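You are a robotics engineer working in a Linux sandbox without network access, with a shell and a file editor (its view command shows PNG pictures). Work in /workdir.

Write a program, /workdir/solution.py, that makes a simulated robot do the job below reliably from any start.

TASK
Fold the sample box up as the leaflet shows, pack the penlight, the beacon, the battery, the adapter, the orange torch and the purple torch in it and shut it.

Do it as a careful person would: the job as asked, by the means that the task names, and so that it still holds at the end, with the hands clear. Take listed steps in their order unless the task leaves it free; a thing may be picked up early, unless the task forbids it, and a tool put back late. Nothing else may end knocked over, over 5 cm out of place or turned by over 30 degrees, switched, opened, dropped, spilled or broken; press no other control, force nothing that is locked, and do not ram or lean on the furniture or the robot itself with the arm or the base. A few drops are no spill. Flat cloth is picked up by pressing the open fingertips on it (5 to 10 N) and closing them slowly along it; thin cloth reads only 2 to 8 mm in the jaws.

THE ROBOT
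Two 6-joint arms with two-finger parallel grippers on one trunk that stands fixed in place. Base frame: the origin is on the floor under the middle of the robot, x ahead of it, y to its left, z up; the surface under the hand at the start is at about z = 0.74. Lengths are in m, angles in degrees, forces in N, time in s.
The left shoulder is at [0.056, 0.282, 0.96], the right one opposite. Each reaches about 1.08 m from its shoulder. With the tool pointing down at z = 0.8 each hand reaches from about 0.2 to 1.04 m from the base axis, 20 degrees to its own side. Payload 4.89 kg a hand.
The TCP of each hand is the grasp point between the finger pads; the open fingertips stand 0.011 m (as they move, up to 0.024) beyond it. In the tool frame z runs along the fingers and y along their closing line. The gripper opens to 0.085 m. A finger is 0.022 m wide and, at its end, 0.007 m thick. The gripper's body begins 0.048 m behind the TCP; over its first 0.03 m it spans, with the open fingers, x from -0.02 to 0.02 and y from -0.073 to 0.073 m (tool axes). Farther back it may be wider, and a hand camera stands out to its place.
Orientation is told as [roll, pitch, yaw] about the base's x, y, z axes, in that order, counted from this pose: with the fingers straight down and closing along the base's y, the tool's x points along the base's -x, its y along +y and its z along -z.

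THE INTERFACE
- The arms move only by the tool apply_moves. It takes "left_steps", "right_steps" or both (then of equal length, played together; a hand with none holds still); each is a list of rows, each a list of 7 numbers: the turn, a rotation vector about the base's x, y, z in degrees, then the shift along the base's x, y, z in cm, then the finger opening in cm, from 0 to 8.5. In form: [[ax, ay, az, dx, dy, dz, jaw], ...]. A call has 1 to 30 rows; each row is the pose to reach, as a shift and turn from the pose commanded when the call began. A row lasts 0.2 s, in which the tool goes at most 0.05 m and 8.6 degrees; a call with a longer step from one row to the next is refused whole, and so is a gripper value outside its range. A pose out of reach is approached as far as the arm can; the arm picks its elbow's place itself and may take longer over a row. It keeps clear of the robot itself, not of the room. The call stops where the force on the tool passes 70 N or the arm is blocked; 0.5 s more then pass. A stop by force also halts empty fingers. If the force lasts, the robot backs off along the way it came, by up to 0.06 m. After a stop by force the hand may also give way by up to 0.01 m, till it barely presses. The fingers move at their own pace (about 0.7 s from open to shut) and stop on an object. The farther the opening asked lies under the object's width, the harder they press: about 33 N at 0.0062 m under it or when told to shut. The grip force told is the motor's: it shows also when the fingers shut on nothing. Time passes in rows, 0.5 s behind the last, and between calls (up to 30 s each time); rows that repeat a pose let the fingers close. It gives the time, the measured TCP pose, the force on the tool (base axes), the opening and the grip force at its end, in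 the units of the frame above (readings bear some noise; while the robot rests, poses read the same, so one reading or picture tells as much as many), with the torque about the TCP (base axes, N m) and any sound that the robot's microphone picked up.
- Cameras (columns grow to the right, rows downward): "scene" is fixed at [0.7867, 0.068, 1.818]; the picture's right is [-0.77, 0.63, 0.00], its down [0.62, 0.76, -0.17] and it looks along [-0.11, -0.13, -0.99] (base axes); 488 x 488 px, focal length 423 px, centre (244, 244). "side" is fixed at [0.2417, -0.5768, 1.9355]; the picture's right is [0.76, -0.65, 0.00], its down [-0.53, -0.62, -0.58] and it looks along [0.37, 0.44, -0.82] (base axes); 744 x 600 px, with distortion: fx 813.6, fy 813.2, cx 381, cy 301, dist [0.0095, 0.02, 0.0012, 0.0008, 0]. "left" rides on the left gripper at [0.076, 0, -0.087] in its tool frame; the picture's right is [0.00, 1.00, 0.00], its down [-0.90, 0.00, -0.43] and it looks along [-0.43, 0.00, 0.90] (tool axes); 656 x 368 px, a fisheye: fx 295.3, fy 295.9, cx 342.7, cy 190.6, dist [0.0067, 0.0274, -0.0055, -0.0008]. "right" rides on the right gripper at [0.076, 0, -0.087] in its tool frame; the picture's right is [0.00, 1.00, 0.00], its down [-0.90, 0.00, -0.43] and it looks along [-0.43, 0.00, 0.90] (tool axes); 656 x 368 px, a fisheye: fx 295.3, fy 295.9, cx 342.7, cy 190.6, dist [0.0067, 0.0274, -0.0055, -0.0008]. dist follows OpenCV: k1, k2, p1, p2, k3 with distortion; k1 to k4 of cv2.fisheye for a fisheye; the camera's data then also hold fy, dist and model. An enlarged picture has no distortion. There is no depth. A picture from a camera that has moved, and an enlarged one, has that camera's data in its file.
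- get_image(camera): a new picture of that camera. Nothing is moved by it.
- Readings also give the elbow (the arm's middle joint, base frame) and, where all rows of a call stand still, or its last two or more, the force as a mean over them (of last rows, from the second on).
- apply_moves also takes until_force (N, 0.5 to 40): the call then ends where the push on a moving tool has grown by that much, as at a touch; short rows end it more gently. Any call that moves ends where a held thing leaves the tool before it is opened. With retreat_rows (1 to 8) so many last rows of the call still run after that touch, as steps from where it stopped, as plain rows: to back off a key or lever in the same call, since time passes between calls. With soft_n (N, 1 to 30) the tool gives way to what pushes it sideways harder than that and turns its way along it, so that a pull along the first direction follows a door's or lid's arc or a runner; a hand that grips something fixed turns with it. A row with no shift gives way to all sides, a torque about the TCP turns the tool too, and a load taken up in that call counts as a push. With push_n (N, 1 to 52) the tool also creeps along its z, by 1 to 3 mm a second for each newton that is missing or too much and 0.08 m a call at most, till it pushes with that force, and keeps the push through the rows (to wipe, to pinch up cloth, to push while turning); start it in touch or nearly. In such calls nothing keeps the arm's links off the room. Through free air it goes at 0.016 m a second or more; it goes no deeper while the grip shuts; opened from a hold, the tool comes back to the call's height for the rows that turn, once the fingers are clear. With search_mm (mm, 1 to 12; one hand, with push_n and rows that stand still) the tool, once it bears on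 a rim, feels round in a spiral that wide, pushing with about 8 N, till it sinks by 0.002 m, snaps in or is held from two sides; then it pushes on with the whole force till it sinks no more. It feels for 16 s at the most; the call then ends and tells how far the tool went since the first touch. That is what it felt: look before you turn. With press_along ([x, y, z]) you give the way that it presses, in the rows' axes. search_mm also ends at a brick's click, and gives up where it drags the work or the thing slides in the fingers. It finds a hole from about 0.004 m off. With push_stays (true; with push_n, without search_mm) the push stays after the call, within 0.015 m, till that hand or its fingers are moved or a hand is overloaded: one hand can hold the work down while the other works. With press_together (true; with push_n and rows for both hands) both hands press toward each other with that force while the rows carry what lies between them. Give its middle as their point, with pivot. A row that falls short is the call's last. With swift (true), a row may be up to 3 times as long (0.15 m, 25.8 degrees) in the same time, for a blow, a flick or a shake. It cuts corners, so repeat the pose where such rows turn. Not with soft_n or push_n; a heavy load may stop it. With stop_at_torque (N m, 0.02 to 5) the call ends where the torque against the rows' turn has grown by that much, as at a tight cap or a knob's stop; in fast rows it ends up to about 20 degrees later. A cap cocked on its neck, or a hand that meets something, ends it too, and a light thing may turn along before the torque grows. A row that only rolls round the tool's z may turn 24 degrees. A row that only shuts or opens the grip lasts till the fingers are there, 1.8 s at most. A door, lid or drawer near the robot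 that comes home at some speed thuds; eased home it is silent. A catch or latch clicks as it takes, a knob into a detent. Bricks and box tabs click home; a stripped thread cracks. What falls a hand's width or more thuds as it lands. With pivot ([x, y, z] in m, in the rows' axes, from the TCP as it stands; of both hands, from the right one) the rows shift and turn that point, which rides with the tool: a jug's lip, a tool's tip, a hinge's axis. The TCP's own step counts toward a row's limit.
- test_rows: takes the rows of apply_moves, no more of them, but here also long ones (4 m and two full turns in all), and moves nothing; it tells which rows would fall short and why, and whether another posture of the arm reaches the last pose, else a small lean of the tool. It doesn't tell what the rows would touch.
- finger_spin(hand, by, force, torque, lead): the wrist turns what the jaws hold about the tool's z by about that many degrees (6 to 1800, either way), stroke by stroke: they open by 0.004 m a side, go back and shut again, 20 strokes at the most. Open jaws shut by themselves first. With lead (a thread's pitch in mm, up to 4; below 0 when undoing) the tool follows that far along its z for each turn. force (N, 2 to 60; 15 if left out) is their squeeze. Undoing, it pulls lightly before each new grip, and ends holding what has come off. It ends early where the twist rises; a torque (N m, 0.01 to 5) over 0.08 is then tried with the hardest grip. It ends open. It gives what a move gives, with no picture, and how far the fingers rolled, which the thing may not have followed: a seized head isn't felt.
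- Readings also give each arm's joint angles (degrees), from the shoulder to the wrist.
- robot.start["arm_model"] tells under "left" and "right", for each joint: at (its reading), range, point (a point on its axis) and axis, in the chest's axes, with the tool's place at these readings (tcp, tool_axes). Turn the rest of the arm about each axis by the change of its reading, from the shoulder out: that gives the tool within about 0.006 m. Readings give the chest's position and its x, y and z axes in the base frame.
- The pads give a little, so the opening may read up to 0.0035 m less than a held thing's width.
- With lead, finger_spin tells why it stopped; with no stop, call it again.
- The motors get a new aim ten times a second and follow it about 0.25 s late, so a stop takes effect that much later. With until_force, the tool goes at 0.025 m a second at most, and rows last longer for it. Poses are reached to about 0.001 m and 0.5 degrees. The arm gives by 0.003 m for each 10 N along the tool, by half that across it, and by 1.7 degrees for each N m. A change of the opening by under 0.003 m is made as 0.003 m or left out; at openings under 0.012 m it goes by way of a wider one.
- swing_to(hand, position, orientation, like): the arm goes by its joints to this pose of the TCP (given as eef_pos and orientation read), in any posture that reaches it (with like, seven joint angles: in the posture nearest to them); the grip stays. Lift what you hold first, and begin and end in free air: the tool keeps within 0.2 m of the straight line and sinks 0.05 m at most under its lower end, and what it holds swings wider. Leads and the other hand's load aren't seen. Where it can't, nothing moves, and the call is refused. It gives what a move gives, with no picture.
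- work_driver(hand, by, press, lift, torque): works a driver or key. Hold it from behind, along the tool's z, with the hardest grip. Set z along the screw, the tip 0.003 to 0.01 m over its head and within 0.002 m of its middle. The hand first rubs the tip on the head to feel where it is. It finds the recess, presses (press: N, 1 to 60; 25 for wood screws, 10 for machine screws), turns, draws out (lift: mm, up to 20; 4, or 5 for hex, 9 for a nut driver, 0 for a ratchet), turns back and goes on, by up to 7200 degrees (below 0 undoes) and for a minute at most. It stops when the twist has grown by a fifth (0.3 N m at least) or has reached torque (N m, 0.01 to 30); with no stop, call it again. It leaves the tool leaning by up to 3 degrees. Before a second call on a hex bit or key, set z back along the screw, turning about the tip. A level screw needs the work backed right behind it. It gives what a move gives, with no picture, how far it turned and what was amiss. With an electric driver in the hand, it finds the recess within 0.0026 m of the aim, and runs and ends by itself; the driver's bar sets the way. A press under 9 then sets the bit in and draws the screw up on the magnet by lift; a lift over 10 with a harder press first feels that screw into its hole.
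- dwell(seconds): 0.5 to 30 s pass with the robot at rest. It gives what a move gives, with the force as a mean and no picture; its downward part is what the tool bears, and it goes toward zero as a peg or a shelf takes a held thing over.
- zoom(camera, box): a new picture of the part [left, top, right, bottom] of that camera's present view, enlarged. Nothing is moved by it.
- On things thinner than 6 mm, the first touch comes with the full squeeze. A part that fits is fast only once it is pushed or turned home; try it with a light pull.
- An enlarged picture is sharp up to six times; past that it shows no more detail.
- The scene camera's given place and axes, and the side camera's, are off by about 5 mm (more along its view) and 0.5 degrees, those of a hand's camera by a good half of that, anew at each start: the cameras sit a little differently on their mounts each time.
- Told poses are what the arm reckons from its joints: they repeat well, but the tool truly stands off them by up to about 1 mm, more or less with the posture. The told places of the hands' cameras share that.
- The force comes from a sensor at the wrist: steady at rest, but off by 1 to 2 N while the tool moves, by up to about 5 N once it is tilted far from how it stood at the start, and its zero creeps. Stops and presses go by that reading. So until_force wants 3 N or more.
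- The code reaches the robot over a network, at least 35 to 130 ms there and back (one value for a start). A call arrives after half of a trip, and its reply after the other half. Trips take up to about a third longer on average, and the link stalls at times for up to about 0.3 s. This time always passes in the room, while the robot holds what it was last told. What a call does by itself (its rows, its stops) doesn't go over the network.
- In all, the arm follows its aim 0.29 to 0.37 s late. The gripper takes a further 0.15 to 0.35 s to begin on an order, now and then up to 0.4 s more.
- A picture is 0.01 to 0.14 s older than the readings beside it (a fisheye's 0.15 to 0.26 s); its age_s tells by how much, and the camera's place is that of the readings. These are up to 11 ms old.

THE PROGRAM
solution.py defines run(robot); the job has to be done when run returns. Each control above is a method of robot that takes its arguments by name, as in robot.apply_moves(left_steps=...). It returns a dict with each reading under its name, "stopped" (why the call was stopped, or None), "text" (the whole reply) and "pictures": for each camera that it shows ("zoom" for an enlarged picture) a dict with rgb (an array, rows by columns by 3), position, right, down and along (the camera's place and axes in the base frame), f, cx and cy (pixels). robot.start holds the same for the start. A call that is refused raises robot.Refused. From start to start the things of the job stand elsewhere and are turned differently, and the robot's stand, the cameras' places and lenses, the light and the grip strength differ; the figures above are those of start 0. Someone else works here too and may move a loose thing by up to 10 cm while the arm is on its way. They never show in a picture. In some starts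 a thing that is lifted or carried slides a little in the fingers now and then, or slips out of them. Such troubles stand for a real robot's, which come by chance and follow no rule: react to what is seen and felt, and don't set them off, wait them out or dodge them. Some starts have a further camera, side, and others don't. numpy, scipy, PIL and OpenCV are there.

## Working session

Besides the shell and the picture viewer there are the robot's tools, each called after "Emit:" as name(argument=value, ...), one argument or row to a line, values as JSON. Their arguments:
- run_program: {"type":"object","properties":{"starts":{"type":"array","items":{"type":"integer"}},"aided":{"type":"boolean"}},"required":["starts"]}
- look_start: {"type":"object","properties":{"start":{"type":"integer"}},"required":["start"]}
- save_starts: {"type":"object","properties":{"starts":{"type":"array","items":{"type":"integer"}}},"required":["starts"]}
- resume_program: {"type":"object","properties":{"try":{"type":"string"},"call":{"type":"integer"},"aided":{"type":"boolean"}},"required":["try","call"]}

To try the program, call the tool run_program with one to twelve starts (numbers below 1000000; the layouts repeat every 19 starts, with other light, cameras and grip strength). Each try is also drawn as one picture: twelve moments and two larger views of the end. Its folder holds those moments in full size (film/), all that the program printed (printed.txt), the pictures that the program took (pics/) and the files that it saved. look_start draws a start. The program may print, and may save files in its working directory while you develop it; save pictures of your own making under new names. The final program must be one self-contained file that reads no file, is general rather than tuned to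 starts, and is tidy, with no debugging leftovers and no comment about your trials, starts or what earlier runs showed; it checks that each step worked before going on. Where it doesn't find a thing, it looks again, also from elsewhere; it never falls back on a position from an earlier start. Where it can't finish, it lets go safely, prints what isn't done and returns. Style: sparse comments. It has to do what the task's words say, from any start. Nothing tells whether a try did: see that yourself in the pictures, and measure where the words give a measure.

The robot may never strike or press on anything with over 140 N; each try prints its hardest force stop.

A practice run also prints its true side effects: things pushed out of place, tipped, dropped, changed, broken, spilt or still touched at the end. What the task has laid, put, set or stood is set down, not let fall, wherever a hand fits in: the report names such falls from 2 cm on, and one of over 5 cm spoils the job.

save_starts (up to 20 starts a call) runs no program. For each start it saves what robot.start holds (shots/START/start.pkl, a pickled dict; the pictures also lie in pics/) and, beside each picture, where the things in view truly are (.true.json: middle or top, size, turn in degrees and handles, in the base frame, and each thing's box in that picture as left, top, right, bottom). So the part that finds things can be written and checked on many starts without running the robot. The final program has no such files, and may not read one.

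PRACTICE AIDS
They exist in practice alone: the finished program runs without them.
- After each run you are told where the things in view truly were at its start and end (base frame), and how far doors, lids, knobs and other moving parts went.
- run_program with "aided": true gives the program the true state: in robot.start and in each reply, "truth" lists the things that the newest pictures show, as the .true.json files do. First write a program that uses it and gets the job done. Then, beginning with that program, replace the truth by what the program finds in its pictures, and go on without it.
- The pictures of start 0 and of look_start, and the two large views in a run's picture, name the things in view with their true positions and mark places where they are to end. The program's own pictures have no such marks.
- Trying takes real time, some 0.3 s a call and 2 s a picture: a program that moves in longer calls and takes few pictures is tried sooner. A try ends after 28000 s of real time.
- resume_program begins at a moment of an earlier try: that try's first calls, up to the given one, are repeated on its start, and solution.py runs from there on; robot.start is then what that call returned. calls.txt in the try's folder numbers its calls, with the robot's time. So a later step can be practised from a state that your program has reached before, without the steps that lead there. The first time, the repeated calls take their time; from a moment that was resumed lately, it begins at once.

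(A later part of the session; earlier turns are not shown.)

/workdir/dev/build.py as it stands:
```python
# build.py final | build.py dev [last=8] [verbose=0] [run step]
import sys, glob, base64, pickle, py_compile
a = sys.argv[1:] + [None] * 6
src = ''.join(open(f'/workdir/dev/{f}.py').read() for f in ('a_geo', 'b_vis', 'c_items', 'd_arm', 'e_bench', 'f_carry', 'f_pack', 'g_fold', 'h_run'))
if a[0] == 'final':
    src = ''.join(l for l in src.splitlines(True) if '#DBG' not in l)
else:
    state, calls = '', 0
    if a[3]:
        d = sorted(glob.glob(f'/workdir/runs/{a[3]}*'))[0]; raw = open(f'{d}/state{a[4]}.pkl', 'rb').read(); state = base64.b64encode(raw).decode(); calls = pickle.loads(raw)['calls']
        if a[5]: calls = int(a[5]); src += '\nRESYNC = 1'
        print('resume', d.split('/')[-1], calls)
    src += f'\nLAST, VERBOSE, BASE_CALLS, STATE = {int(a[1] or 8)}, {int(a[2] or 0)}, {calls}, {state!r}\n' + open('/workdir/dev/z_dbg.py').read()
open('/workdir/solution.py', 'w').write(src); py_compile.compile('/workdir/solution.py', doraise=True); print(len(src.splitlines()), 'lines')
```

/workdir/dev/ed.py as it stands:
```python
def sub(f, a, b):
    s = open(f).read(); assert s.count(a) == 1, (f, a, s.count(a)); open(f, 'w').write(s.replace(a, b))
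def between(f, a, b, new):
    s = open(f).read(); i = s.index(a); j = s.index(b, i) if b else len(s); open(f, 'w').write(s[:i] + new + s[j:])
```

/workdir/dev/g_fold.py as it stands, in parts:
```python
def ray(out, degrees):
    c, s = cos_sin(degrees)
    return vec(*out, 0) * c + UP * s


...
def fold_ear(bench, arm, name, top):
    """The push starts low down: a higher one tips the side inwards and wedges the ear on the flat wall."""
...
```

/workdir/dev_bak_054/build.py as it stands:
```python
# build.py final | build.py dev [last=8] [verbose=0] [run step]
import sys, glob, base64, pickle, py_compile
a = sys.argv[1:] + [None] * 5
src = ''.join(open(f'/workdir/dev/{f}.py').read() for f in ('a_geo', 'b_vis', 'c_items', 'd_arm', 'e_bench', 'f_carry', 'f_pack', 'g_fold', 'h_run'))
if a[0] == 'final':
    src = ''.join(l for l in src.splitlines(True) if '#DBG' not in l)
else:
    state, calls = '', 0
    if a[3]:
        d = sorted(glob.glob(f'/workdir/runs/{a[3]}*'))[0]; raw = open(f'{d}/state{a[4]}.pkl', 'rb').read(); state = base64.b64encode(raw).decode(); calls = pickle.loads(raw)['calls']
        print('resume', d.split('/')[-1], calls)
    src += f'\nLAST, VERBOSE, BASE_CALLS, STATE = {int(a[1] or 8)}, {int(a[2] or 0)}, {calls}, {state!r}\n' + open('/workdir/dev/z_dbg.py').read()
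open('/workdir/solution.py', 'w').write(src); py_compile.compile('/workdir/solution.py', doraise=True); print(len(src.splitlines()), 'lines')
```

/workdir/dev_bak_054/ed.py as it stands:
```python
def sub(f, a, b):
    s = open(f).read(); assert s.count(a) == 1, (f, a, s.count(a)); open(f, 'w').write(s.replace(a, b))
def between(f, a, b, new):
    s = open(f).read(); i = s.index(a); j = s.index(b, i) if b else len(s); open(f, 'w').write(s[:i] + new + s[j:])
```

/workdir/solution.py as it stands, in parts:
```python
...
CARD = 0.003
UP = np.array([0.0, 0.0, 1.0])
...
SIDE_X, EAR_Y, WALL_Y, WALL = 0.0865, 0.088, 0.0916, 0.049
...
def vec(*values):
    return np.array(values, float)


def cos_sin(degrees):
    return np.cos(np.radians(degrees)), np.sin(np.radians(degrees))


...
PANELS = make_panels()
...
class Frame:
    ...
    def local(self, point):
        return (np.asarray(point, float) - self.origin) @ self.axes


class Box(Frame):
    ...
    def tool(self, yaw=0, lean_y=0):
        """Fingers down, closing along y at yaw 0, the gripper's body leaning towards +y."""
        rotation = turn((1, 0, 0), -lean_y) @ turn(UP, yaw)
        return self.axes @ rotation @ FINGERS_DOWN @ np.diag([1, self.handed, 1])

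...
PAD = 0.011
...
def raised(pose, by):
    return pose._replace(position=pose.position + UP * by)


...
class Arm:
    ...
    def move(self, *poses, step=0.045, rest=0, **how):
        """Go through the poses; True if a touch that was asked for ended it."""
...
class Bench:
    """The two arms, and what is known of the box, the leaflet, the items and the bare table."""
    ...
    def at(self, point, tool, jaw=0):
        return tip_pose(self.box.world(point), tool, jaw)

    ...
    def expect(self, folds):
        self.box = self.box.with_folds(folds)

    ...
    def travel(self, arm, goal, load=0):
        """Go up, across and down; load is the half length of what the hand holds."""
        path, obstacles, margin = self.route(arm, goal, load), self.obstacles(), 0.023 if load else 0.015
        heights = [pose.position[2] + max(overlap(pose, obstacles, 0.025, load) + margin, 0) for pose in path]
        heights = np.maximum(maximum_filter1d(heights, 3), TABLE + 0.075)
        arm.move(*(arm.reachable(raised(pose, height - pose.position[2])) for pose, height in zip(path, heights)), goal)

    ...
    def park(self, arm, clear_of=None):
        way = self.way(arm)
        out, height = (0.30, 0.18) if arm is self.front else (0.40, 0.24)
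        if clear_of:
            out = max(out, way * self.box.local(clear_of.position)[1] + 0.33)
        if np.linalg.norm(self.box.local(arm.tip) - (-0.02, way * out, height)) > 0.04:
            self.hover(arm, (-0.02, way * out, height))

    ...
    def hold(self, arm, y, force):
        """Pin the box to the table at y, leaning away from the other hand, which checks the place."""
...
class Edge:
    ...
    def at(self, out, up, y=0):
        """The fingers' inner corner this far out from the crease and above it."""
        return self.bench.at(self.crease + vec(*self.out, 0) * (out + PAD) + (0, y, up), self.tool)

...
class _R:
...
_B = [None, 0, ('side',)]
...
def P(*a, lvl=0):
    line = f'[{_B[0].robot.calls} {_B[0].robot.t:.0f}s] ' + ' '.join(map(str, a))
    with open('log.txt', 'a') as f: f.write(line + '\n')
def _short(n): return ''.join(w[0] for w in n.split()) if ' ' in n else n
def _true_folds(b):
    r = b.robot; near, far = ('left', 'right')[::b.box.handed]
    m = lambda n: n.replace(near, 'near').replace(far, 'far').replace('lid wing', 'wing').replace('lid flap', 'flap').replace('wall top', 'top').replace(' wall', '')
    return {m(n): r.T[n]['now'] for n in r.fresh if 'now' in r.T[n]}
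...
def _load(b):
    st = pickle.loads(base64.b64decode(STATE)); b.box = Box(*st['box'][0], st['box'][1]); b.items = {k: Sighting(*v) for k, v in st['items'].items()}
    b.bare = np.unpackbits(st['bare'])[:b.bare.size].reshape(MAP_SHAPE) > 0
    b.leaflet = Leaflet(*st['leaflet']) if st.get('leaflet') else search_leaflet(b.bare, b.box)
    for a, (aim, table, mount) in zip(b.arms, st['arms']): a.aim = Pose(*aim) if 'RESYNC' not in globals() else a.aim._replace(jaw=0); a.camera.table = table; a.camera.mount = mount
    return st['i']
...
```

Emit:
resume_program(
  try="063_start40",
  call=96,
  aided=true,
)

```text
start 40: the program ran to its end; ended at 275 s after 92 calls; force stops 0; side effects: sample box is still touched; picture: runs/066_start40/film.png
truly, at the start (base frame, m): sample box middle [0.577, -0.089, 0.741], turned -21.0 degrees; penlight middle [0.597, 0.398, 0.749], turned 59.0 degrees; sample box inside top [0.577, -0.088, 0.743], turned -21.0 degrees; beacon middle [0.724, 0.368, 0.753], turned -82.0 degrees; battery middle [0.499, 0.234, 0.748], turned 45.0 degrees; adapter middle [0.728, -0.255, 0.751], turned -49.0 degrees; torch middle [0.488, -0.338, 0.751], turned -5.0 degrees; torch middle [0.753, -0.341, 0.751], turned -34.0 degrees; sample box front wall middle [0.535, -0.198, 0.741], turned to -0.0 degrees (shut 90.0, open 0.0); sample box wall top middle [0.525, -0.224, 0.741], turned to -0.0 degrees (shut 90.0, open 0.0); sample box inner wall middle [0.516, -0.25, 0.741], turned to 0.0 degrees (shut 90.0, open 0.0); sample box left front ear middle [0.431, -0.159, 0.741], turned to -0.0 degrees (shut 90.0, open 0.0); sample box right front ear middle [0.639, -0.239, 0.741], turned to -0.0 degrees (shut 90.0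, open 0.0); sample box left side middle [0.473, -0.05, 0.741], turned to 0.0 degrees (shut 90.0, open 0.0); sample box lid flap middle [0.696, 0.222, 0.741], turned to 0.0 degrees (shut 90.0, open 0.0); sample box right side middle [0.681, -0.129, 0.741], turned to 0.0 degrees (shut 90.0, open 0.0)
truly, at the end (base frame, m): sample box middle [0.576, -0.088, 0.741], turned -21.0 degrees; penlight middle [0.597, 0.398, 0.749], turned 59.0 degrees; sample box inside top [0.577, -0.087, 0.743], turned -21.0 degrees; beacon middle [0.724, 0.368, 0.753], turned -82.0 degrees; battery middle [0.499, 0.234, 0.748], turned 45.0 degrees; adapter middle [0.759, -0.251, 0.751], turned -48.0 degrees; torch middle [0.488, -0.338, 0.751], turned -5.0 degrees; torch middle [0.753, -0.341, 0.751], turned -34.0 degrees; sample box left front ear middle [0.458, -0.169, 0.766], turned to 7.7 degrees (shut 90.0, open 0.0); sample box left side middle [0.497, -0.058, 0.766], turned to 92.8 degrees (shut 90.0, open 0.0); sample box right side middle [0.656, -0.119, 0.766], turned to 92.9 degrees (shut 90.0, open 0.0); sample box back wall middle [0.618, 0.02, 0.741], turned to 0.2 degrees (shut 90.0, open 0.0); sample box front wall middle [0.535, -0.197, 0.741], turned to -0.0 degrees (shut 90.0, open 0.0); sample box left back ear middle [0.518, 0.05, 0.767], turned to -43.2 degrees (shut 90.0, open 0.0); sample box right back ear middle [0.712, -0.024, 0.767], turned to -41.4 degrees (shut 90.0, open 0.0); sample box wall top middle [0.525, -0.223, 0.742], turned to -0.0 degrees (shut 90.0, open 0.0)
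truly, parts that move: sample box front wall turns from 90 (shut) to 0 (open) degrees: -0 at the start, -0 to -0 on the way, -0 at the end; sample box wall top turns from 90 (shut) to 0 (open) degrees: -0 at the start, -0 to -0 on the way, -0 at the end; sample box inner wall turns from 90 (shut) to 0 (open) degrees: 0 at the start, 0 to 0 on the way, 0 at the end; sample box left front ear turns from 90 (shut) to 0 (open) degrees: -0 at the start, -43.2 to 43.4 on the way, 7.7 at the end; sample box right front ear turns from 90 (shut) to 0 (open) degrees: -0 at the start, -41.4 to 40.4 on the way, 5.8 at the end; sample box left side turns from 90 (shut) to 0 (open) degrees: 0 at the start, 0 to 95.4 on the way, 92.8 at the end; sample box lid flap turns from 90 (shut) to 0 (open) degrees: 0 at the start, 0 to 0 on the way, 0 at the end; sample box right side turns from 90 (shut) to 0 (open) degrees: 0 at the start, 0 to 94.8 on the way, 92.9 at the end
```

```bash
cd /workdir/runs; cat $(ls -d */ | tail -1)log.txt | sed -E 's/ +/ /g' | cut -c1-170
```

```text
[98 205s] STOP stopped in row 4 (left hand): the held thing left the tool; the commanded pose is now the measured one [-5.6 17. 62.6]
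[106 216s] locate [576.4 -89.1 -20.7] err [ 0.8 -0.9] m262 c1 ns=97/95 nfe=-46/nan nbe=-42/-43 fs=95/95 ffe=-46/-41 fbe=-41/-41
[109 220s] 8 tip [ -94.9 -127.4 8.4] f [-1.3 0.5 -0.6] fs=94.7 front=0.0 nfe=7.8 ns=95.3 top=-0.0
[111 221s] 12 tip [ -92.4 -128. 7.5] f [-1.1 0. 0.1] fs=94.7 front=0.0 nfe=11.5 ns=95.3 top=-0.0
[113 222s] 16 tip [ -90. -127.5 7.9] f [-1.4 0. -0.7] fs=94.7 front=0.0 nfe=15.4 ns=95.3 top=-0.0
[115 223s] 20 tip [ -87.5 -128. 8. ] f [-1.2 -0.5 0.2] fs=94.7 front=0.0 nfe=19.3 ns=95.3 top=-0.0
[117 224s] 24 tip [ -85.3 -128.5 8.4] f [-1.7 0.3 -0.2] fs=94.7 front=-0.0 nfe=22.0 ns=94.9 top=0.0
[119 225s] 28 tip [ -82.3 -128. 8.7] f [-1.5 -0.1 -0.7] fs=94.7 front=-0.0 nfe=26.6 ns=94.2 top=0.0
[121 226s] 32 tip [ -79.6 -127.7 10.5] f [-1. -0.5 -0.5] fs=94.7 front=-0.0 nfe=30.6 ns=93.7 top=0.0
[123 227s] 36 tip [ -77.2 -127.5 11.4] f [-1.3 0. -0.6] fs=94.7 front=-0.0 nfe=33.6 ns=93.4 top=0.0
[125 228s] 40 tip [ -74.2 -126.1 12.5] f [-3.2 -0.7 -0.4] fs=94.7 front=-0.0 nfe=38.5 ns=93.1 top=0.0
[127 229s] 44 tip [ -71.8 -125.1 13.9] f [-1.8 -0.7 -1.3] fs=94.7 front=-0.0 nfe=43.4 ns=92.8 top=0.0
[129 231s] back tip [-111.4 -122.2 7.8] f [ 0. -0.3 -0.5] fs=94.7 front=-0.0 nfe=6.6 ns=92.8 top=0.0
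[133 236s] nudged tip [ 77.7 -54. 37. ] f [-3.7 0.3 -0.4] ffe=-41.4 fs=82.8 front=-0.0 ns=92.8 top=-0.0
[135 238s] released tip [ 60. -54.4 37.2] f [0.3 0. 0.1] ffe=-41.4 fs=82.9 front=-0.0 ns=92.8 top=-0.0
[138 242s] 8 tip [ 94.3 -127.1 6. ] f [ 0.3 0.1 -0.3] ffe=5.4 fs=94.0 front=-0.0 ns=92.8 top=-0.0
[140 243s] 12 tip [ 92.3 -127.9 6.9] f [ 0.6 0.1 -0.7] ffe=8.3 fs=94.0 front=-0.0 ns=92.8 top=-0.0
[142 244s] 16 tip [ 89.8 -127.3 7.5] f [ 0.4 -0.4 -0.3] ffe=12.6 fs=94.0 front=-0.0 ns=92.8 top=-0.0
[144 245s] 20 tip [ 87. -128.1 8.3] f [ 0.5 0.3 -0.5] ffe=16.5 fs=94.0 front=-0.0 ns=92.8 top=-0.0
[146 246s] 24 tip [ 84.5 -128.1 8.8] f [ 0.6 -0.1 -0.5] ffe=20.4 fs=94.0 front=-0.0 ns=92.8 top=-0.0
[148 247s] 28 tip [ 81.5 -127.7 9.8] f [ 0.5 -0. -0.6] ffe=24.7 fs=94.0 front=-0.0 ns=92.8 top=-0.0
[150 248s] 32 tip [ 79.2 -127.6 10.2] f [ 0.8 -0.1 -0.5] ffe=28.0 fs=94.0 front=-0.0 ns=92.8 top=-0.0
[152 249s] 36 tip [ 76.7 -127.4 11.8] f [ 0.2 -0.2 -0.8] ffe=31.5 fs=93.6 front=-0.0 ns=92.8 top=-0.0
[154 250s] 40 tip [ 73.4 -126. 13.2] f [ 1. -0.6 -1.3] ffe=37.0 fs=93.1 front=-0.0 ns=92.8 top=-0.0
[156 251s] 44 tip [ 71.1 -125.8 14.7] f [ 1.6 -0.3 -0.9] ffe=40.4 fs=92.9 front=-0.0 ns=92.8 top=-0.0
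[158 253s] back tip [ 111.7 -121.7 6.4] f [-0.7 -0.2 -0.4] ffe=5.8 fs=92.9 front=-0.0 ns=92.8 top=-0.0
[162 258s] nudged tip [-78.7 -55.1 37.5] f [ 0.4 0.5 -0.3] fs=92.9 front=-0.0 nfe=6.5 ns=83.6 top=-0.0
[164 260s] released tip [-59.8 -54.4 37.4] f [-0.5 0.2 -0.4] fs=92.9 front=-0.0 nfe=6.5 ns=83.6 top=-0.0
[167 263s] 8 tip [ -94.8 -126.8 8.3] f [-1. 0.1 -0.3] fs=92.9 front=-0.0 nfe=14.1 ns=88.9 top=-0.0
[169 264s] 12 tip [ -92.5 -127.5 8. ] f [-1.6 0.3 -0.1] fs=92.9 front=-0.0 nfe=15.0 ns=91.1 top=-0.0
[171 265s] 16 tip [ -90.4 -128.2 8.3] f [-1. 0.3 -0.1] fs=92.9 front=-0.0 nfe=16.7 ns=92.1 top=-0.0
[173 266s] 20 tip [ -87.9 -127.9 7.8] f [-1.5 -0. -0.2] fs=92.9 front=-0.0 nfe=19.1 ns=93.8 top=-0.0
[175 267s] 24 tip [ -84.9 -128.2 8.4] f [-1. -0.2 0.2] fs=92.9 front=-0.0 nfe=22.9 ns=93.9 top=-0.0
[177 268s] 28 tip [ -82.5 -128.2 8.6] f [-1.3 -0.3 -0.3] fs=92.9 front=-0.0 nfe=26.3 ns=94.1 top=-0.0
[179 269s] 32 tip [ -79.3 -127.8 10.6] f [-1.4 -0.8 -0.4] fs=92.9 front=-0.0 nfe=30.4 ns=93.7 top=-0.0
[181 270s] 36 tip [ -77. -127.3 11.7] f [-1.8 -0.5 -0.7] fs=92.9 front=-0.0 nfe=33.4 ns=93.4 top=-0.0
[183 271s] 40 tip [ -74.3 -126.4 13.1] f [-1.9 -0.4 -1.3] fs=92.9 front=-0.0 nfe=38.3 ns=93.1 top=-0.0
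[185 272s] 44 tip [ -71.6 -125.4 13.8] f [-1.7 -0.5 -0.5] fs=92.9 front=-0.0 nfe=43.1 ns=92.8 top=-0.0
[187 274s] back tip [-111.5 -121.5 8.1] f [ 0. -0.3 -0.5] fs=92.9 front=-0.0 nfe=7.7 ns=92.8 top=-0.0
```

```bash
cd /workdir/dev
cat > x4.py <<'E'

def run(robot):
    robot = _R(robot); b = _B[0] = Bench(robot); _load(b); _B[1] = 3
    arm = b.front; b.park(arm); b.hold(b.back, 0.005, 46)
    def tr(tag):
        b.robot.get_image(camera='scene'); t = _true_folds(b)
        P(tag, 'tip', b.box.local(arm.tip) * 1e3, *[f'{_short(n)}={v:.1f}' for n, v in sorted(t.items()) if n in ('near side', 'far side', 'near front ear', 'far front ear')])
    def trial(name, z, follow, r=0.038):
        side, crease, out, _ = PANELS[name]
        across = PANELS[side][2]
        inward = -vec(*across, 0); foot = vec(SIDE_X * across[0], crease[1], 0)
        b.travel(arm, b.at((across[0] * 0.11, -0.05, 0.03), b.box.tool()))
        arm.move(b.at((across[0] * (0.088 + PAD - 0.01), -0.05, 0.03), b.box.tool()), step=0.008, rest=1)
        arm.move(b.at((across[0] * 0.11, -0.05, 0.03), b.box.tool()))
        def against(angle, gap=0):
            yaw = follow * np.interp(angle, (0, 45, 100), (0, 45, 0))
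            c, s = cos_sin(angle)
            normal = vec(*out, 0) * s - inward * c
            standoff = CARD / 2 + gap + np.abs(cos_sin(angle - yaw)) @ (PAD, 0.008)
            return b.at(foot + UP * np.interp(angle, (30, 55), (z, 0.021)) + (vec(*out, 0) * c + inward * s) * r + normal * standoff, b.box.tool(yaw * across[0] * out[1]))
        first = b.box.folds[name]
        b.travel(arm, against(first, 0.014))
        caught = arm.move(*map(against, np.linspace(first, 48, 7)), step=0.012, until_force=4)
        tr(f'{name} z{z * 1e3:.0f} follow{follow} caught={caught}')
        arm.move(against(-10, 0.005), step=0.01)
        arm.move(raised(arm.aim, 0.06)); b.expect({name: -5})
    for z, follow in ((0.011, 1), (0.021, 0), (0.021, 1), (0.016, 0), (0.016, 1), (0.011, 0), (0.007, 0), (0.007, 1)):
        for name in ('near front ear', 'far front ear'):
            trial(name, z, follow)
E
python3 build.py dev 4 0 063_start40 3; cat x4.py >> ../solution.py
```

```text
resume 063_start40 96
1594 lines
```

Emit:
resume_program(
  try="063_start40",
  call=96,
  aided=true,
)

```text
start 40: the program ran to its end; ended at 424 s after 138 calls; force stops 0; side effects: sample box is still touched; picture: runs/067_start40/film.png
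truly, at the start (base frame, m): sample box middle [0.577, -0.089, 0.741], turned -21.0 degrees; penlight middle [0.597, 0.398, 0.749], turned 59.0 degrees; sample box inside top [0.577, -0.088, 0.743], turned -21.0 degrees; beacon middle [0.724, 0.368, 0.753], turned -82.0 degrees; battery middle [0.499, 0.234, 0.748], turned 45.0 degrees; adapter middle [0.728, -0.255, 0.751], turned -49.0 degrees; torch middle [0.488, -0.338, 0.751], turned -5.0 degrees; torch middle [0.753, -0.341, 0.751], turned -34.0 degrees; sample box front wall middle [0.535, -0.198, 0.741], turned to -0.0 degrees (shut 90.0, open 0.0); sample box wall top middle [0.525, -0.224, 0.741], turned to -0.0 degrees (shut 90.0, open 0.0); sample box inner wall middle [0.516, -0.25, 0.741], turned to 0.0 degrees (shut 90.0, open 0.0); sample box left front ear middle [0.431, -0.159, 0.741], turned to -0.0 degrees (shut 90.0, open 0.0); sample box right front ear middle [0.639, -0.239, 0.741], turned to -0.0 degrees (shut 90.0, open 0.0); sample box left side middle [0.473, -0.05, 0.741], turned to 0.0 degrees (shut 90.0, open 0.0); sample box lid flap middle [0.696, 0.222, 0.741], turned to 0.0 degrees (shut 90.0, open 0.0); sample box right side middle [0.681, -0.129, 0.741], turned to 0.0 degrees (shut 90.0, open 0.0)
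truly, at the end (base frame, m): sample box middle [0.577, -0.088, 0.741], turned -21.0 degrees; penlight middle [0.597, 0.398, 0.749], turned 59.0 degrees; sample box inside top [0.578, -0.087, 0.743], turned -21.0 degrees; beacon middle [0.724, 0.368, 0.753], turned -82.0 degrees; battery middle [0.499, 0.234, 0.748], turned 45.0 degrees; adapter middle [0.759, -0.251, 0.751], turned -48.0 degrees; torch middle [0.488, -0.338, 0.751], turned -5.0 degrees; torch middle [0.753, -0.341, 0.751], turned -34.0 degrees; sample box right front ear middle [0.61, -0.226, 0.766], turned to 11.4 degrees (shut 90.0, open 0.0); sample box left side middle [0.497, -0.058, 0.766], turned to 92.7 degrees (shut 90.0, open 0.0); sample box right side middle [0.657, -0.119, 0.766], turned to 92.6 degrees (shut 90.0, open 0.0); sample box back wall middle [0.619, 0.02, 0.742], turned to 0.3 degrees (shut 90.0, open 0.0); sample box front wall middle [0.535, -0.197, 0.742], turned to 0.0 degrees (shut 90.0, open 0.0); sample box left back ear middle [0.519, 0.05, 0.767], turned to -43.0 degrees (shut 90.0, open 0.0); sample box right back ear middle [0.713, -0.024, 0.767], turned to -41.2 degrees (shut 90.0, open 0.0); sample box wall top middle [0.525, -0.223, 0.742], turned to -0.3 degrees (shut 90.0, open 0.0)
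truly, parts that move: sample box front wall turns from 90 (shut) to 0 (open) degrees: -0 at the start, -1 to -0 on the way, 0 at the end; sample box wall top turns from 90 (shut) to 0 (open) degrees: -0 at the start, -0.4 to 0.3 on the way, -0.3 at the end; sample box inner wall turns from 90 (shut) to 0 (open) degrees: 0 at the start, 0 to 0.8 on the way, 0.8 at the end; sample box left front ear turns from 90 (shut) to 0 (open) degrees: -0 at the start, -43.2 to 47 on the way, 9.7 at the end; sample box right front ear turns from 90 (shut) to 0 (open) degrees: -0 at the start, -41.4 to 46.6 on the way, 11.4 at the end; sample box left side turns from 90 (shut) to 0 (open) degrees: 0 at the start, 0 to 109.5 on the way, 92.7 at the end; sample box lid flap turns from 90 (shut) to 0 (open) degrees: 0 at the start, 0 to 0 on the way, 0 at the end; sample box right side turns from 90 (shut) to 0 (open) degrees: 0 at the start, 0 to 108 on the way, 92.6 at the end
```

```bash
cd /workdir/runs; cat $(ls -d */ | tail -1)log.txt | sed -E 's/ +/ /g' | cut -c1-170
```

```text
[98 205s] STOP stopped in row 4 (left hand): the held thing left the tool; the commanded pose is now the measured one [-5.8 16.9 61.8]
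[106 216s] locate [576.3 -88.9 -20.7] err [ 0.7 -0.7] m257 c2 ns=97/95 nfe=-46/nan nbe=-42/-43 fs=95/95 ffe=-45/-41 fbe=-41/-41
[112 226s] near front ear z11 follow1 caught=False tip [ -67.7 -123. 19. ] fs=94.7 nfe=47.0 ns=92.6
[120 241s] far front ear z11 follow1 caught=False tip [ 66.7 -122.7 19. ] ffe=46.3 fs=92.6 ns=92.6
[128 254s] near front ear z21 follow0 caught=True tip [ -85.7 -128.5 22.3] fs=92.6 nfe=19.2 ns=95.5
[136 266s] far front ear z21 follow0 caught=True tip [ 72.8 -126.4 21.4] ffe=37.0 fs=93.1 ns=95.5
[144 279s] near front ear z21 follow1 caught=True tip [ -84.4 -128.7 20.2] fs=93.1 nfe=20.0 ns=94.7
[152 291s] far front ear z21 follow1 caught=True tip [ 80. -127.6 21.1] ffe=24.4 fs=93.8 ns=94.7
[160 304s] near front ear z16 follow0 caught=True tip [ -85.5 -128.9 15.5] fs=93.8 nfe=20.3 ns=94.8
[168 316s] far front ear z16 follow0 caught=True tip [ 79.1 -128.6 15.4] ffe=27.6 fs=93.4 ns=94.8
[176 329s] near front ear z16 follow1 caught=False tip [ -67.9 -124.2 19.9] fs=93.4 nfe=44.4 ns=92.7
[184 343s] far front ear z16 follow1 caught=False tip [ 67.3 -124. 19.6] ffe=44.1 fs=92.7 ns=92.7
[192 356s] near front ear z11 follow0 caught=True tip [ -84.8 -129.9 10.6] fs=92.7 nfe=21.3 ns=94.1
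[200 369s] far front ear z11 follow0 caught=False tip [ 68.9 -124.6 17.3] ffe=45.3 fs=92.7 ns=94.1
[208 381s] near front ear z7 follow0 caught=True tip [ -85.1 -128.9 5.9] fs=92.6 nfe=20.8 ns=95.0
[216 393s] far front ear z7 follow0 caught=True tip [ 82.4 -128.7 7.3] ffe=25.3 fs=94.1 ns=95.0
[224 407s] near front ear z7 follow1 caught=False tip [ -67.6 -123.6 14.7] fs=94.1 nfe=45.1 ns=92.7
[232 421s] far front ear z7 follow1 caught=False tip [ 66.7 -123.8 15.1] ffe=46.6 fs=92.6 ns=92.7
```

```bash
cd /workdir/dev
python3 - <<'E'
from ed import *
between('g_fold.py', 'def fold_ear(', '    first = min(bench.box.folds[name], 0.5 * top)', '''def fold_ear(bench, arm, name, top):
    """The fingers start low and flat against the ear: a push higher up wedges its tip on the flat wall."""
    side, crease, out, _ = PANELS[name]
    across = PANELS[side][2]
    upright, inward = ray(across, bench.box.folds[side]), ray(across, bench.box.folds[side] + 90)
    foot = vec(SIDE_X * across[0], crease[1], CARD / 2)

    def against(angle, gap=0):
        c, s = cos_sin(angle)
        yaw = np.interp(angle, (0, 45, 100), (0, 45, 0))
        normal = (vec(*out, 0) * s - inward * c) * (1, 1, 0)
        normal *= (CARD / 2 + gap + np.abs(cos_sin(angle - yaw)) @ (PAD, 0.008)) / np.linalg.norm(normal)
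        hinge = foot + upright * np.interp(angle, (30, 55), (0.011, 0.02))
        point = hinge + (vec(*out, 0) * c + inward * s) * 0.038 + normal
        return bench.at(point, bench.box.tool(yaw * across[0] * out[1]))

''')
E
sed -n 108,156p g_fold.py; python3 build.py dev 4 1 063_start40 3
```

```text
def fold_ear(bench, arm, name, top):
    """The fingers start low and flat against the ear: a push higher up wedges its tip on the flat wall."""
    side, crease, out, _ = PANELS[name]
    across = PANELS[side][2]
    upright, inward = ray(across, bench.box.folds[side]), ray(across, bench.box.folds[side] + 90)
    foot = vec(SIDE_X * across[0], crease[1], CARD / 2)

    def against(angle, gap=0):
        c, s = cos_sin(angle)
        yaw = np.interp(angle, (0, 45, 100), (0, 45, 0))
        normal = (vec(*out, 0) * s - inward * c) * (1, 1, 0)
        normal *= (CARD / 2 + gap + np.abs(cos_sin(angle - yaw)) @ (PAD, 0.008)) / np.linalg.norm(normal)
        hinge = foot + upright * np.interp(angle, (30, 55), (0.011, 0.02))
        point = hinge + (vec(*out, 0) * c + inward * s) * 0.038 + normal
        return bench.at(point, bench.box.tool(yaw * across[0] * out[1]))

    first = min(bench.box.folds[name], 0.5 * top)
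    bench.travel(arm, against(first, 0.014))
    caught = arm.move(*map(against, np.linspace(first, top, 14)), step=0.012, rest=1, until_force=12)
    if not caught:
        arm.wait(10)
        arm.move(*map(against, np.linspace(top, 70, 6)), step=0.015)
    arm.withdraw(raised(arm.aim, 0.06), step=0.025)
    bench.expect({name: 0 if caught else 0.59 * top})


def fold_ears(bench):
    for arm, ear, top in ((bench.front, 'front ear', 151), (bench.back, 'back ear', 160)):
        holder, way, due = bench.other(arm), bench.way(arm), ['near ' + ear, 'far ' + ear]
        bench.park(arm)
        bench.hold(holder, -0.02 * way, 30)
        for _ in range(4):
            for name in due:
                fold_ear(bench, arm, name, top)
            bench.hover(arm, (0, 0.1 * way, 0.13), -90 * way)
            bench.locate(arm, unknown=due)
            due = [name for name in due if bench.box.folds[name] < 55]
            if not due:
                break
        else:
            raise Failed(' and '.join(due) + ' would not stay folded')
        bench.let_go(holder)
    bench.park(bench.front)


def roll_front_wall(bench):
    """Raise the front wall, roll the inner wall over the ears and press its tabs into the slots."""
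    arm = bench.front
    bench.hold(bench.back, 0.037, 40)
resume 063_start40 96
1595 lines
```

Emit:
resume_program(
  try="063_start40",
  call=96,
  aided=true,
)

```text
start 40: the program ran to its end; ended at 420 s after 81 calls; force stops 0; side effects: none; picture: runs/068_start40/film.png
truly, at the start (base frame, m): sample box middle [0.577, -0.089, 0.741], turned -21.0 degrees; penlight middle [0.597, 0.398, 0.749], turned 59.0 degrees; sample box inside top [0.577, -0.088, 0.743], turned -21.0 degrees; beacon middle [0.724, 0.368, 0.753], turned -82.0 degrees; battery middle [0.499, 0.234, 0.748], turned 45.0 degrees; adapter middle [0.728, -0.255, 0.751], turned -49.0 degrees; torch middle [0.488, -0.338, 0.751], turned -5.0 degrees; torch middle [0.753, -0.341, 0.751], turned -34.0 degrees; sample box front wall middle [0.535, -0.198, 0.741], turned to -0.0 degrees (shut 90.0, open 0.0); sample box wall top middle [0.525, -0.224, 0.741], turned to -0.0 degrees (shut 90.0, open 0.0); sample box inner wall middle [0.516, -0.25, 0.741], turned to 0.0 degrees (shut 90.0, open 0.0); sample box left front ear middle [0.431, -0.159, 0.741], turned to -0.0 degrees (shut 90.0, open 0.0); sample box right front ear middle [0.639, -0.239, 0.741], turned to -0.0 degrees (shut 90.0, open 0.0); sample box left side middle [0.473, -0.05, 0.741], turned to 0.0 degrees (shut 90.0, open 0.0); sample box lid flap middle [0.696, 0.222, 0.741], turned to 0.0 degrees (shut 90.0, open 0.0); sample box right side middle [0.681, -0.129, 0.741], turned to 0.0 degrees (shut 90.0, open 0.0)
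truly, at the end (base frame, m): sample box middle [0.573, -0.092, 0.741], turned -21.0 degrees; penlight middle [0.597, 0.398, 0.749], turned 59.0 degrees; sample box inside top [0.573, -0.09, 0.743], turned -21.0 degrees; beacon middle [0.724, 0.368, 0.753], turned -82.0 degrees; battery middle [0.499, 0.234, 0.748], turned 45.0 degrees; adapter middle [0.759, -0.251, 0.751], turned -48.0 degrees; torch middle [0.488, -0.338, 0.751], turned -5.0 degrees; torch middle [0.753, -0.341, 0.751], turned -34.0 degrees; sample box wall top middle [0.541, -0.174, 0.791], turned to 87.7 degrees (shut 90.0, open 0.0); sample box inner wall middle [0.542, -0.171, 0.767], turned to 91.5 degrees (shut 90.0, open 0.0); sample box front wall middle [0.54, -0.177, 0.766], turned to 89.4 degrees (shut 90.0, open 0.0); sample box right front ear middle [0.594, -0.195, 0.766], turned to 89.6 degrees (shut 90.0, open 0.0); sample box left front ear middle [0.488, -0.153, 0.766], turned to 89.6 degrees (shut 90.0, open 0.0); sample box right side middle [0.653, -0.123, 0.766], turned to 90.0 degrees (shut 90.0, open 0.0); sample box left side middle [0.492, -0.06, 0.766], turned to 90.0 degrees (shut 90.0, open 0.0); sample box right back ear middle [0.659, -0.033, 0.766], turned to 94.8 degrees (shut 90.0, open 0.0)
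truly, parts that move: sample box front wall turns from 90 (shut) to 0 (open) degrees: -0 at the start, -0 to 90.5 on the way, 89.4 at the end; sample box wall top turns from 90 (shut) to 0 (open) degrees: -0 at the start, -0 to 97.9 on the way, 87.7 at the end; sample box inner wall turns from 90 (shut) to 0 (open) degrees: 0 at the start, 0 to 108 on the way, 91.5 at the end; sample box left front ear turns from 90 (shut) to 0 (open) degrees: -0 at the start, -43.2 to 145.3 on the way, 89.6 at the end; sample box right front ear turns from 90 (shut) to 0 (open) degrees: -0 at the start, -41.4 to 149 on the way, 89.6 at the end; sample box left side turns from 90 (shut) to 0 (open) degrees: 0 at the start, 0 to 95.4 on the way, 90 at the end; sample box lid flap turns from 90 (shut) to 0 (open) degrees: 0 at the start, 0 to 0 on the way, 0 at the end; sample box right side turns from 90 (shut) to 0 (open) degrees: 0 at the start, 0 to 94.8 on the way, 90 at the end
done
```

```bash
cd /workdir/dev; python3 lg.py last 3 34 | sed 's/ o \[.*//' | cut -c1-200
```

```text
##### 068_start40
[96 201s] == 3
[97 204s] r 14 tip [-20.6 -299.9 180.8] f [-0.3 0.3 -0.4]
[98 205s] l 4 tip [-6.6 21. 41.7] f [0.1 0.7 -0.2] j30
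[99 206s] l 2 tip [0.2 20.2 17.9] f [0.2 0.3 0.1] j30
[100 208s] l 6 tip [0.6 20.2 9. ] f [0.1 0.7 0.9] j30 until_force
[101 210s] l 5 tip [0.8 20.4 8.4] f [-4.3 -0.2 28.5] j31 push
[103 212s] l 3 tip [0.3 20.1 8.4] f [-0.8 0.7 30. ] j31 push push_stays
[104 214s] r 8 tip [19.5 -109.2 140.6] f [-0.4 -0.1 -0.1]
[106 215s] locate [576.8 -89. -20.7] err [1.1 -0.7] m249 c2 ns=97/95 nfe=-45 nbe=-42/-43 fs=95/95 ffe=-43/-41 fbe=-38/-41
[107 218s] r 8 tip [-132.8 -93.4 16.1] f [-0.2 -0.2 -0.2]
[108 225s] r 23 tip [-53.2 -62.1 20.1] f [0.3 -0.7 -0.3] until_force
[110 238s] r 8 tip [-54.2 -114.7 17.8] f [-0.1 -0. 0.1]
[111 239s] r 4 tip [-54. -115.1 77.8] f [-0.5 0. -0.7]
[112 242s] r 9 tip [132.6 -96. 15.1] f [-0. 0.1 0. ]
[113 249s] r 22 tip [53.2 -61.5 19.8] f [-1. -0.6 -0.1] until_force
[115 262s] r 8 tip [53.8 -114.9 18.2] f [0.1 0.4 -0.4]
[116 263s] r 4 tip [53.8 -114.5 78. ] f [-0.3 -0. -0.9]
[117 268s] r 17 tip [0.6 -100.2 130.3] f [-0.2 -0.1 -0.5]
[119 269s] locate [575.6 -88.2 -20.8] err [-0.3 -0.3] m233 c0 ns=90/88 nfe=91/86 fs=90/88 ffe=91/89
[120 271s] l 5 tip [-1.2 19.1 64.7] f [1. 0.5 -0.5] j30
[121 274s] l 14 tip [-20.1 400.4 239.5] f [0.6 -0.2 0.4]
[122 276s] r 6 tip [0.6 -19.8 18.7] f [-2. -2.5 -0.6] j30
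[123 278s] r 6 tip [1.2 -19.7 8.5] f [-1.6 -1.9 0.3] j30 until_force
[124 280s] r 5 tip [1.6 -19.7 8. ] f [-6.7 -4.7 31. ] j31 push
[126 282s] r 3 tip [0.5 -19.8 8. ] f [1.5 2.6 28.7] j31 push push_stays
[127 285s] l 11 tip [19.7 109.7 139.5] f [0. 0.5 0.4]
[129 286s] locate [576.2 -88.1 -21.1] err [0.2 -0.1] m295 c2 nfe=91/86
[130 288s] l 8 tip [-133.5 97.9 12.4] f [0.7 0.7 0.4]
[131 296s] l 21 tip [-60.4 58. 21.3] f [1.1 0.7 0.2] until_force
[133 309s] l 8 tip [-56.2 115.6 21.1] f [0.8 -0. 0.3]
[134 310s] l 4 tip [-56.6 115.4 81.3] f [0.1 0.6 0.1]
[135 313s] l 9 tip [134. 97.2 12. ] f [0.2 0.4 0.3]
[136 320s] l 21 tip [60. 56.5 22. ] f [-0.1 1.3 0.5] until_force
[138 333s] l 8 tip [56.3 114.9 22.3] f [0.3 0.1 0.4]
[139 334s] l 4 tip [56.5 114.4 82.5] f [0.6 0.6 -0.1]
[140 338s] l 17 tip [-0.1 100. 129.8] f [0.9 0.1 0.1]
[142 340s] locate [574.9 -88.5 -20.9] err [-0.3 0.4] m192 c1 nfe=91/86 nbe=95/94 fbe=95/95
[143 341s] r 5 tip [-2.7 -21.7 51.9] f [-1.6 -2.1 -0.7] j30
[144 343s] r 3 tip [0.1 -18. 70.5] f [-1.6 -2.1 -1. ] j30
[145 347s] r 14 tip [-19.8 -299.9 180.5] f [0.2 0.3 -0.2]
[145 347s] == 4
[153 358s] locate [575.6 -89.4 -20.9] err [0.7 -0.2] m269 c0 nfe=92/86
[163 379s] peel edge 1.0 end -4.0/51
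[173 412s] heard: click, click
[177 420s] done
```

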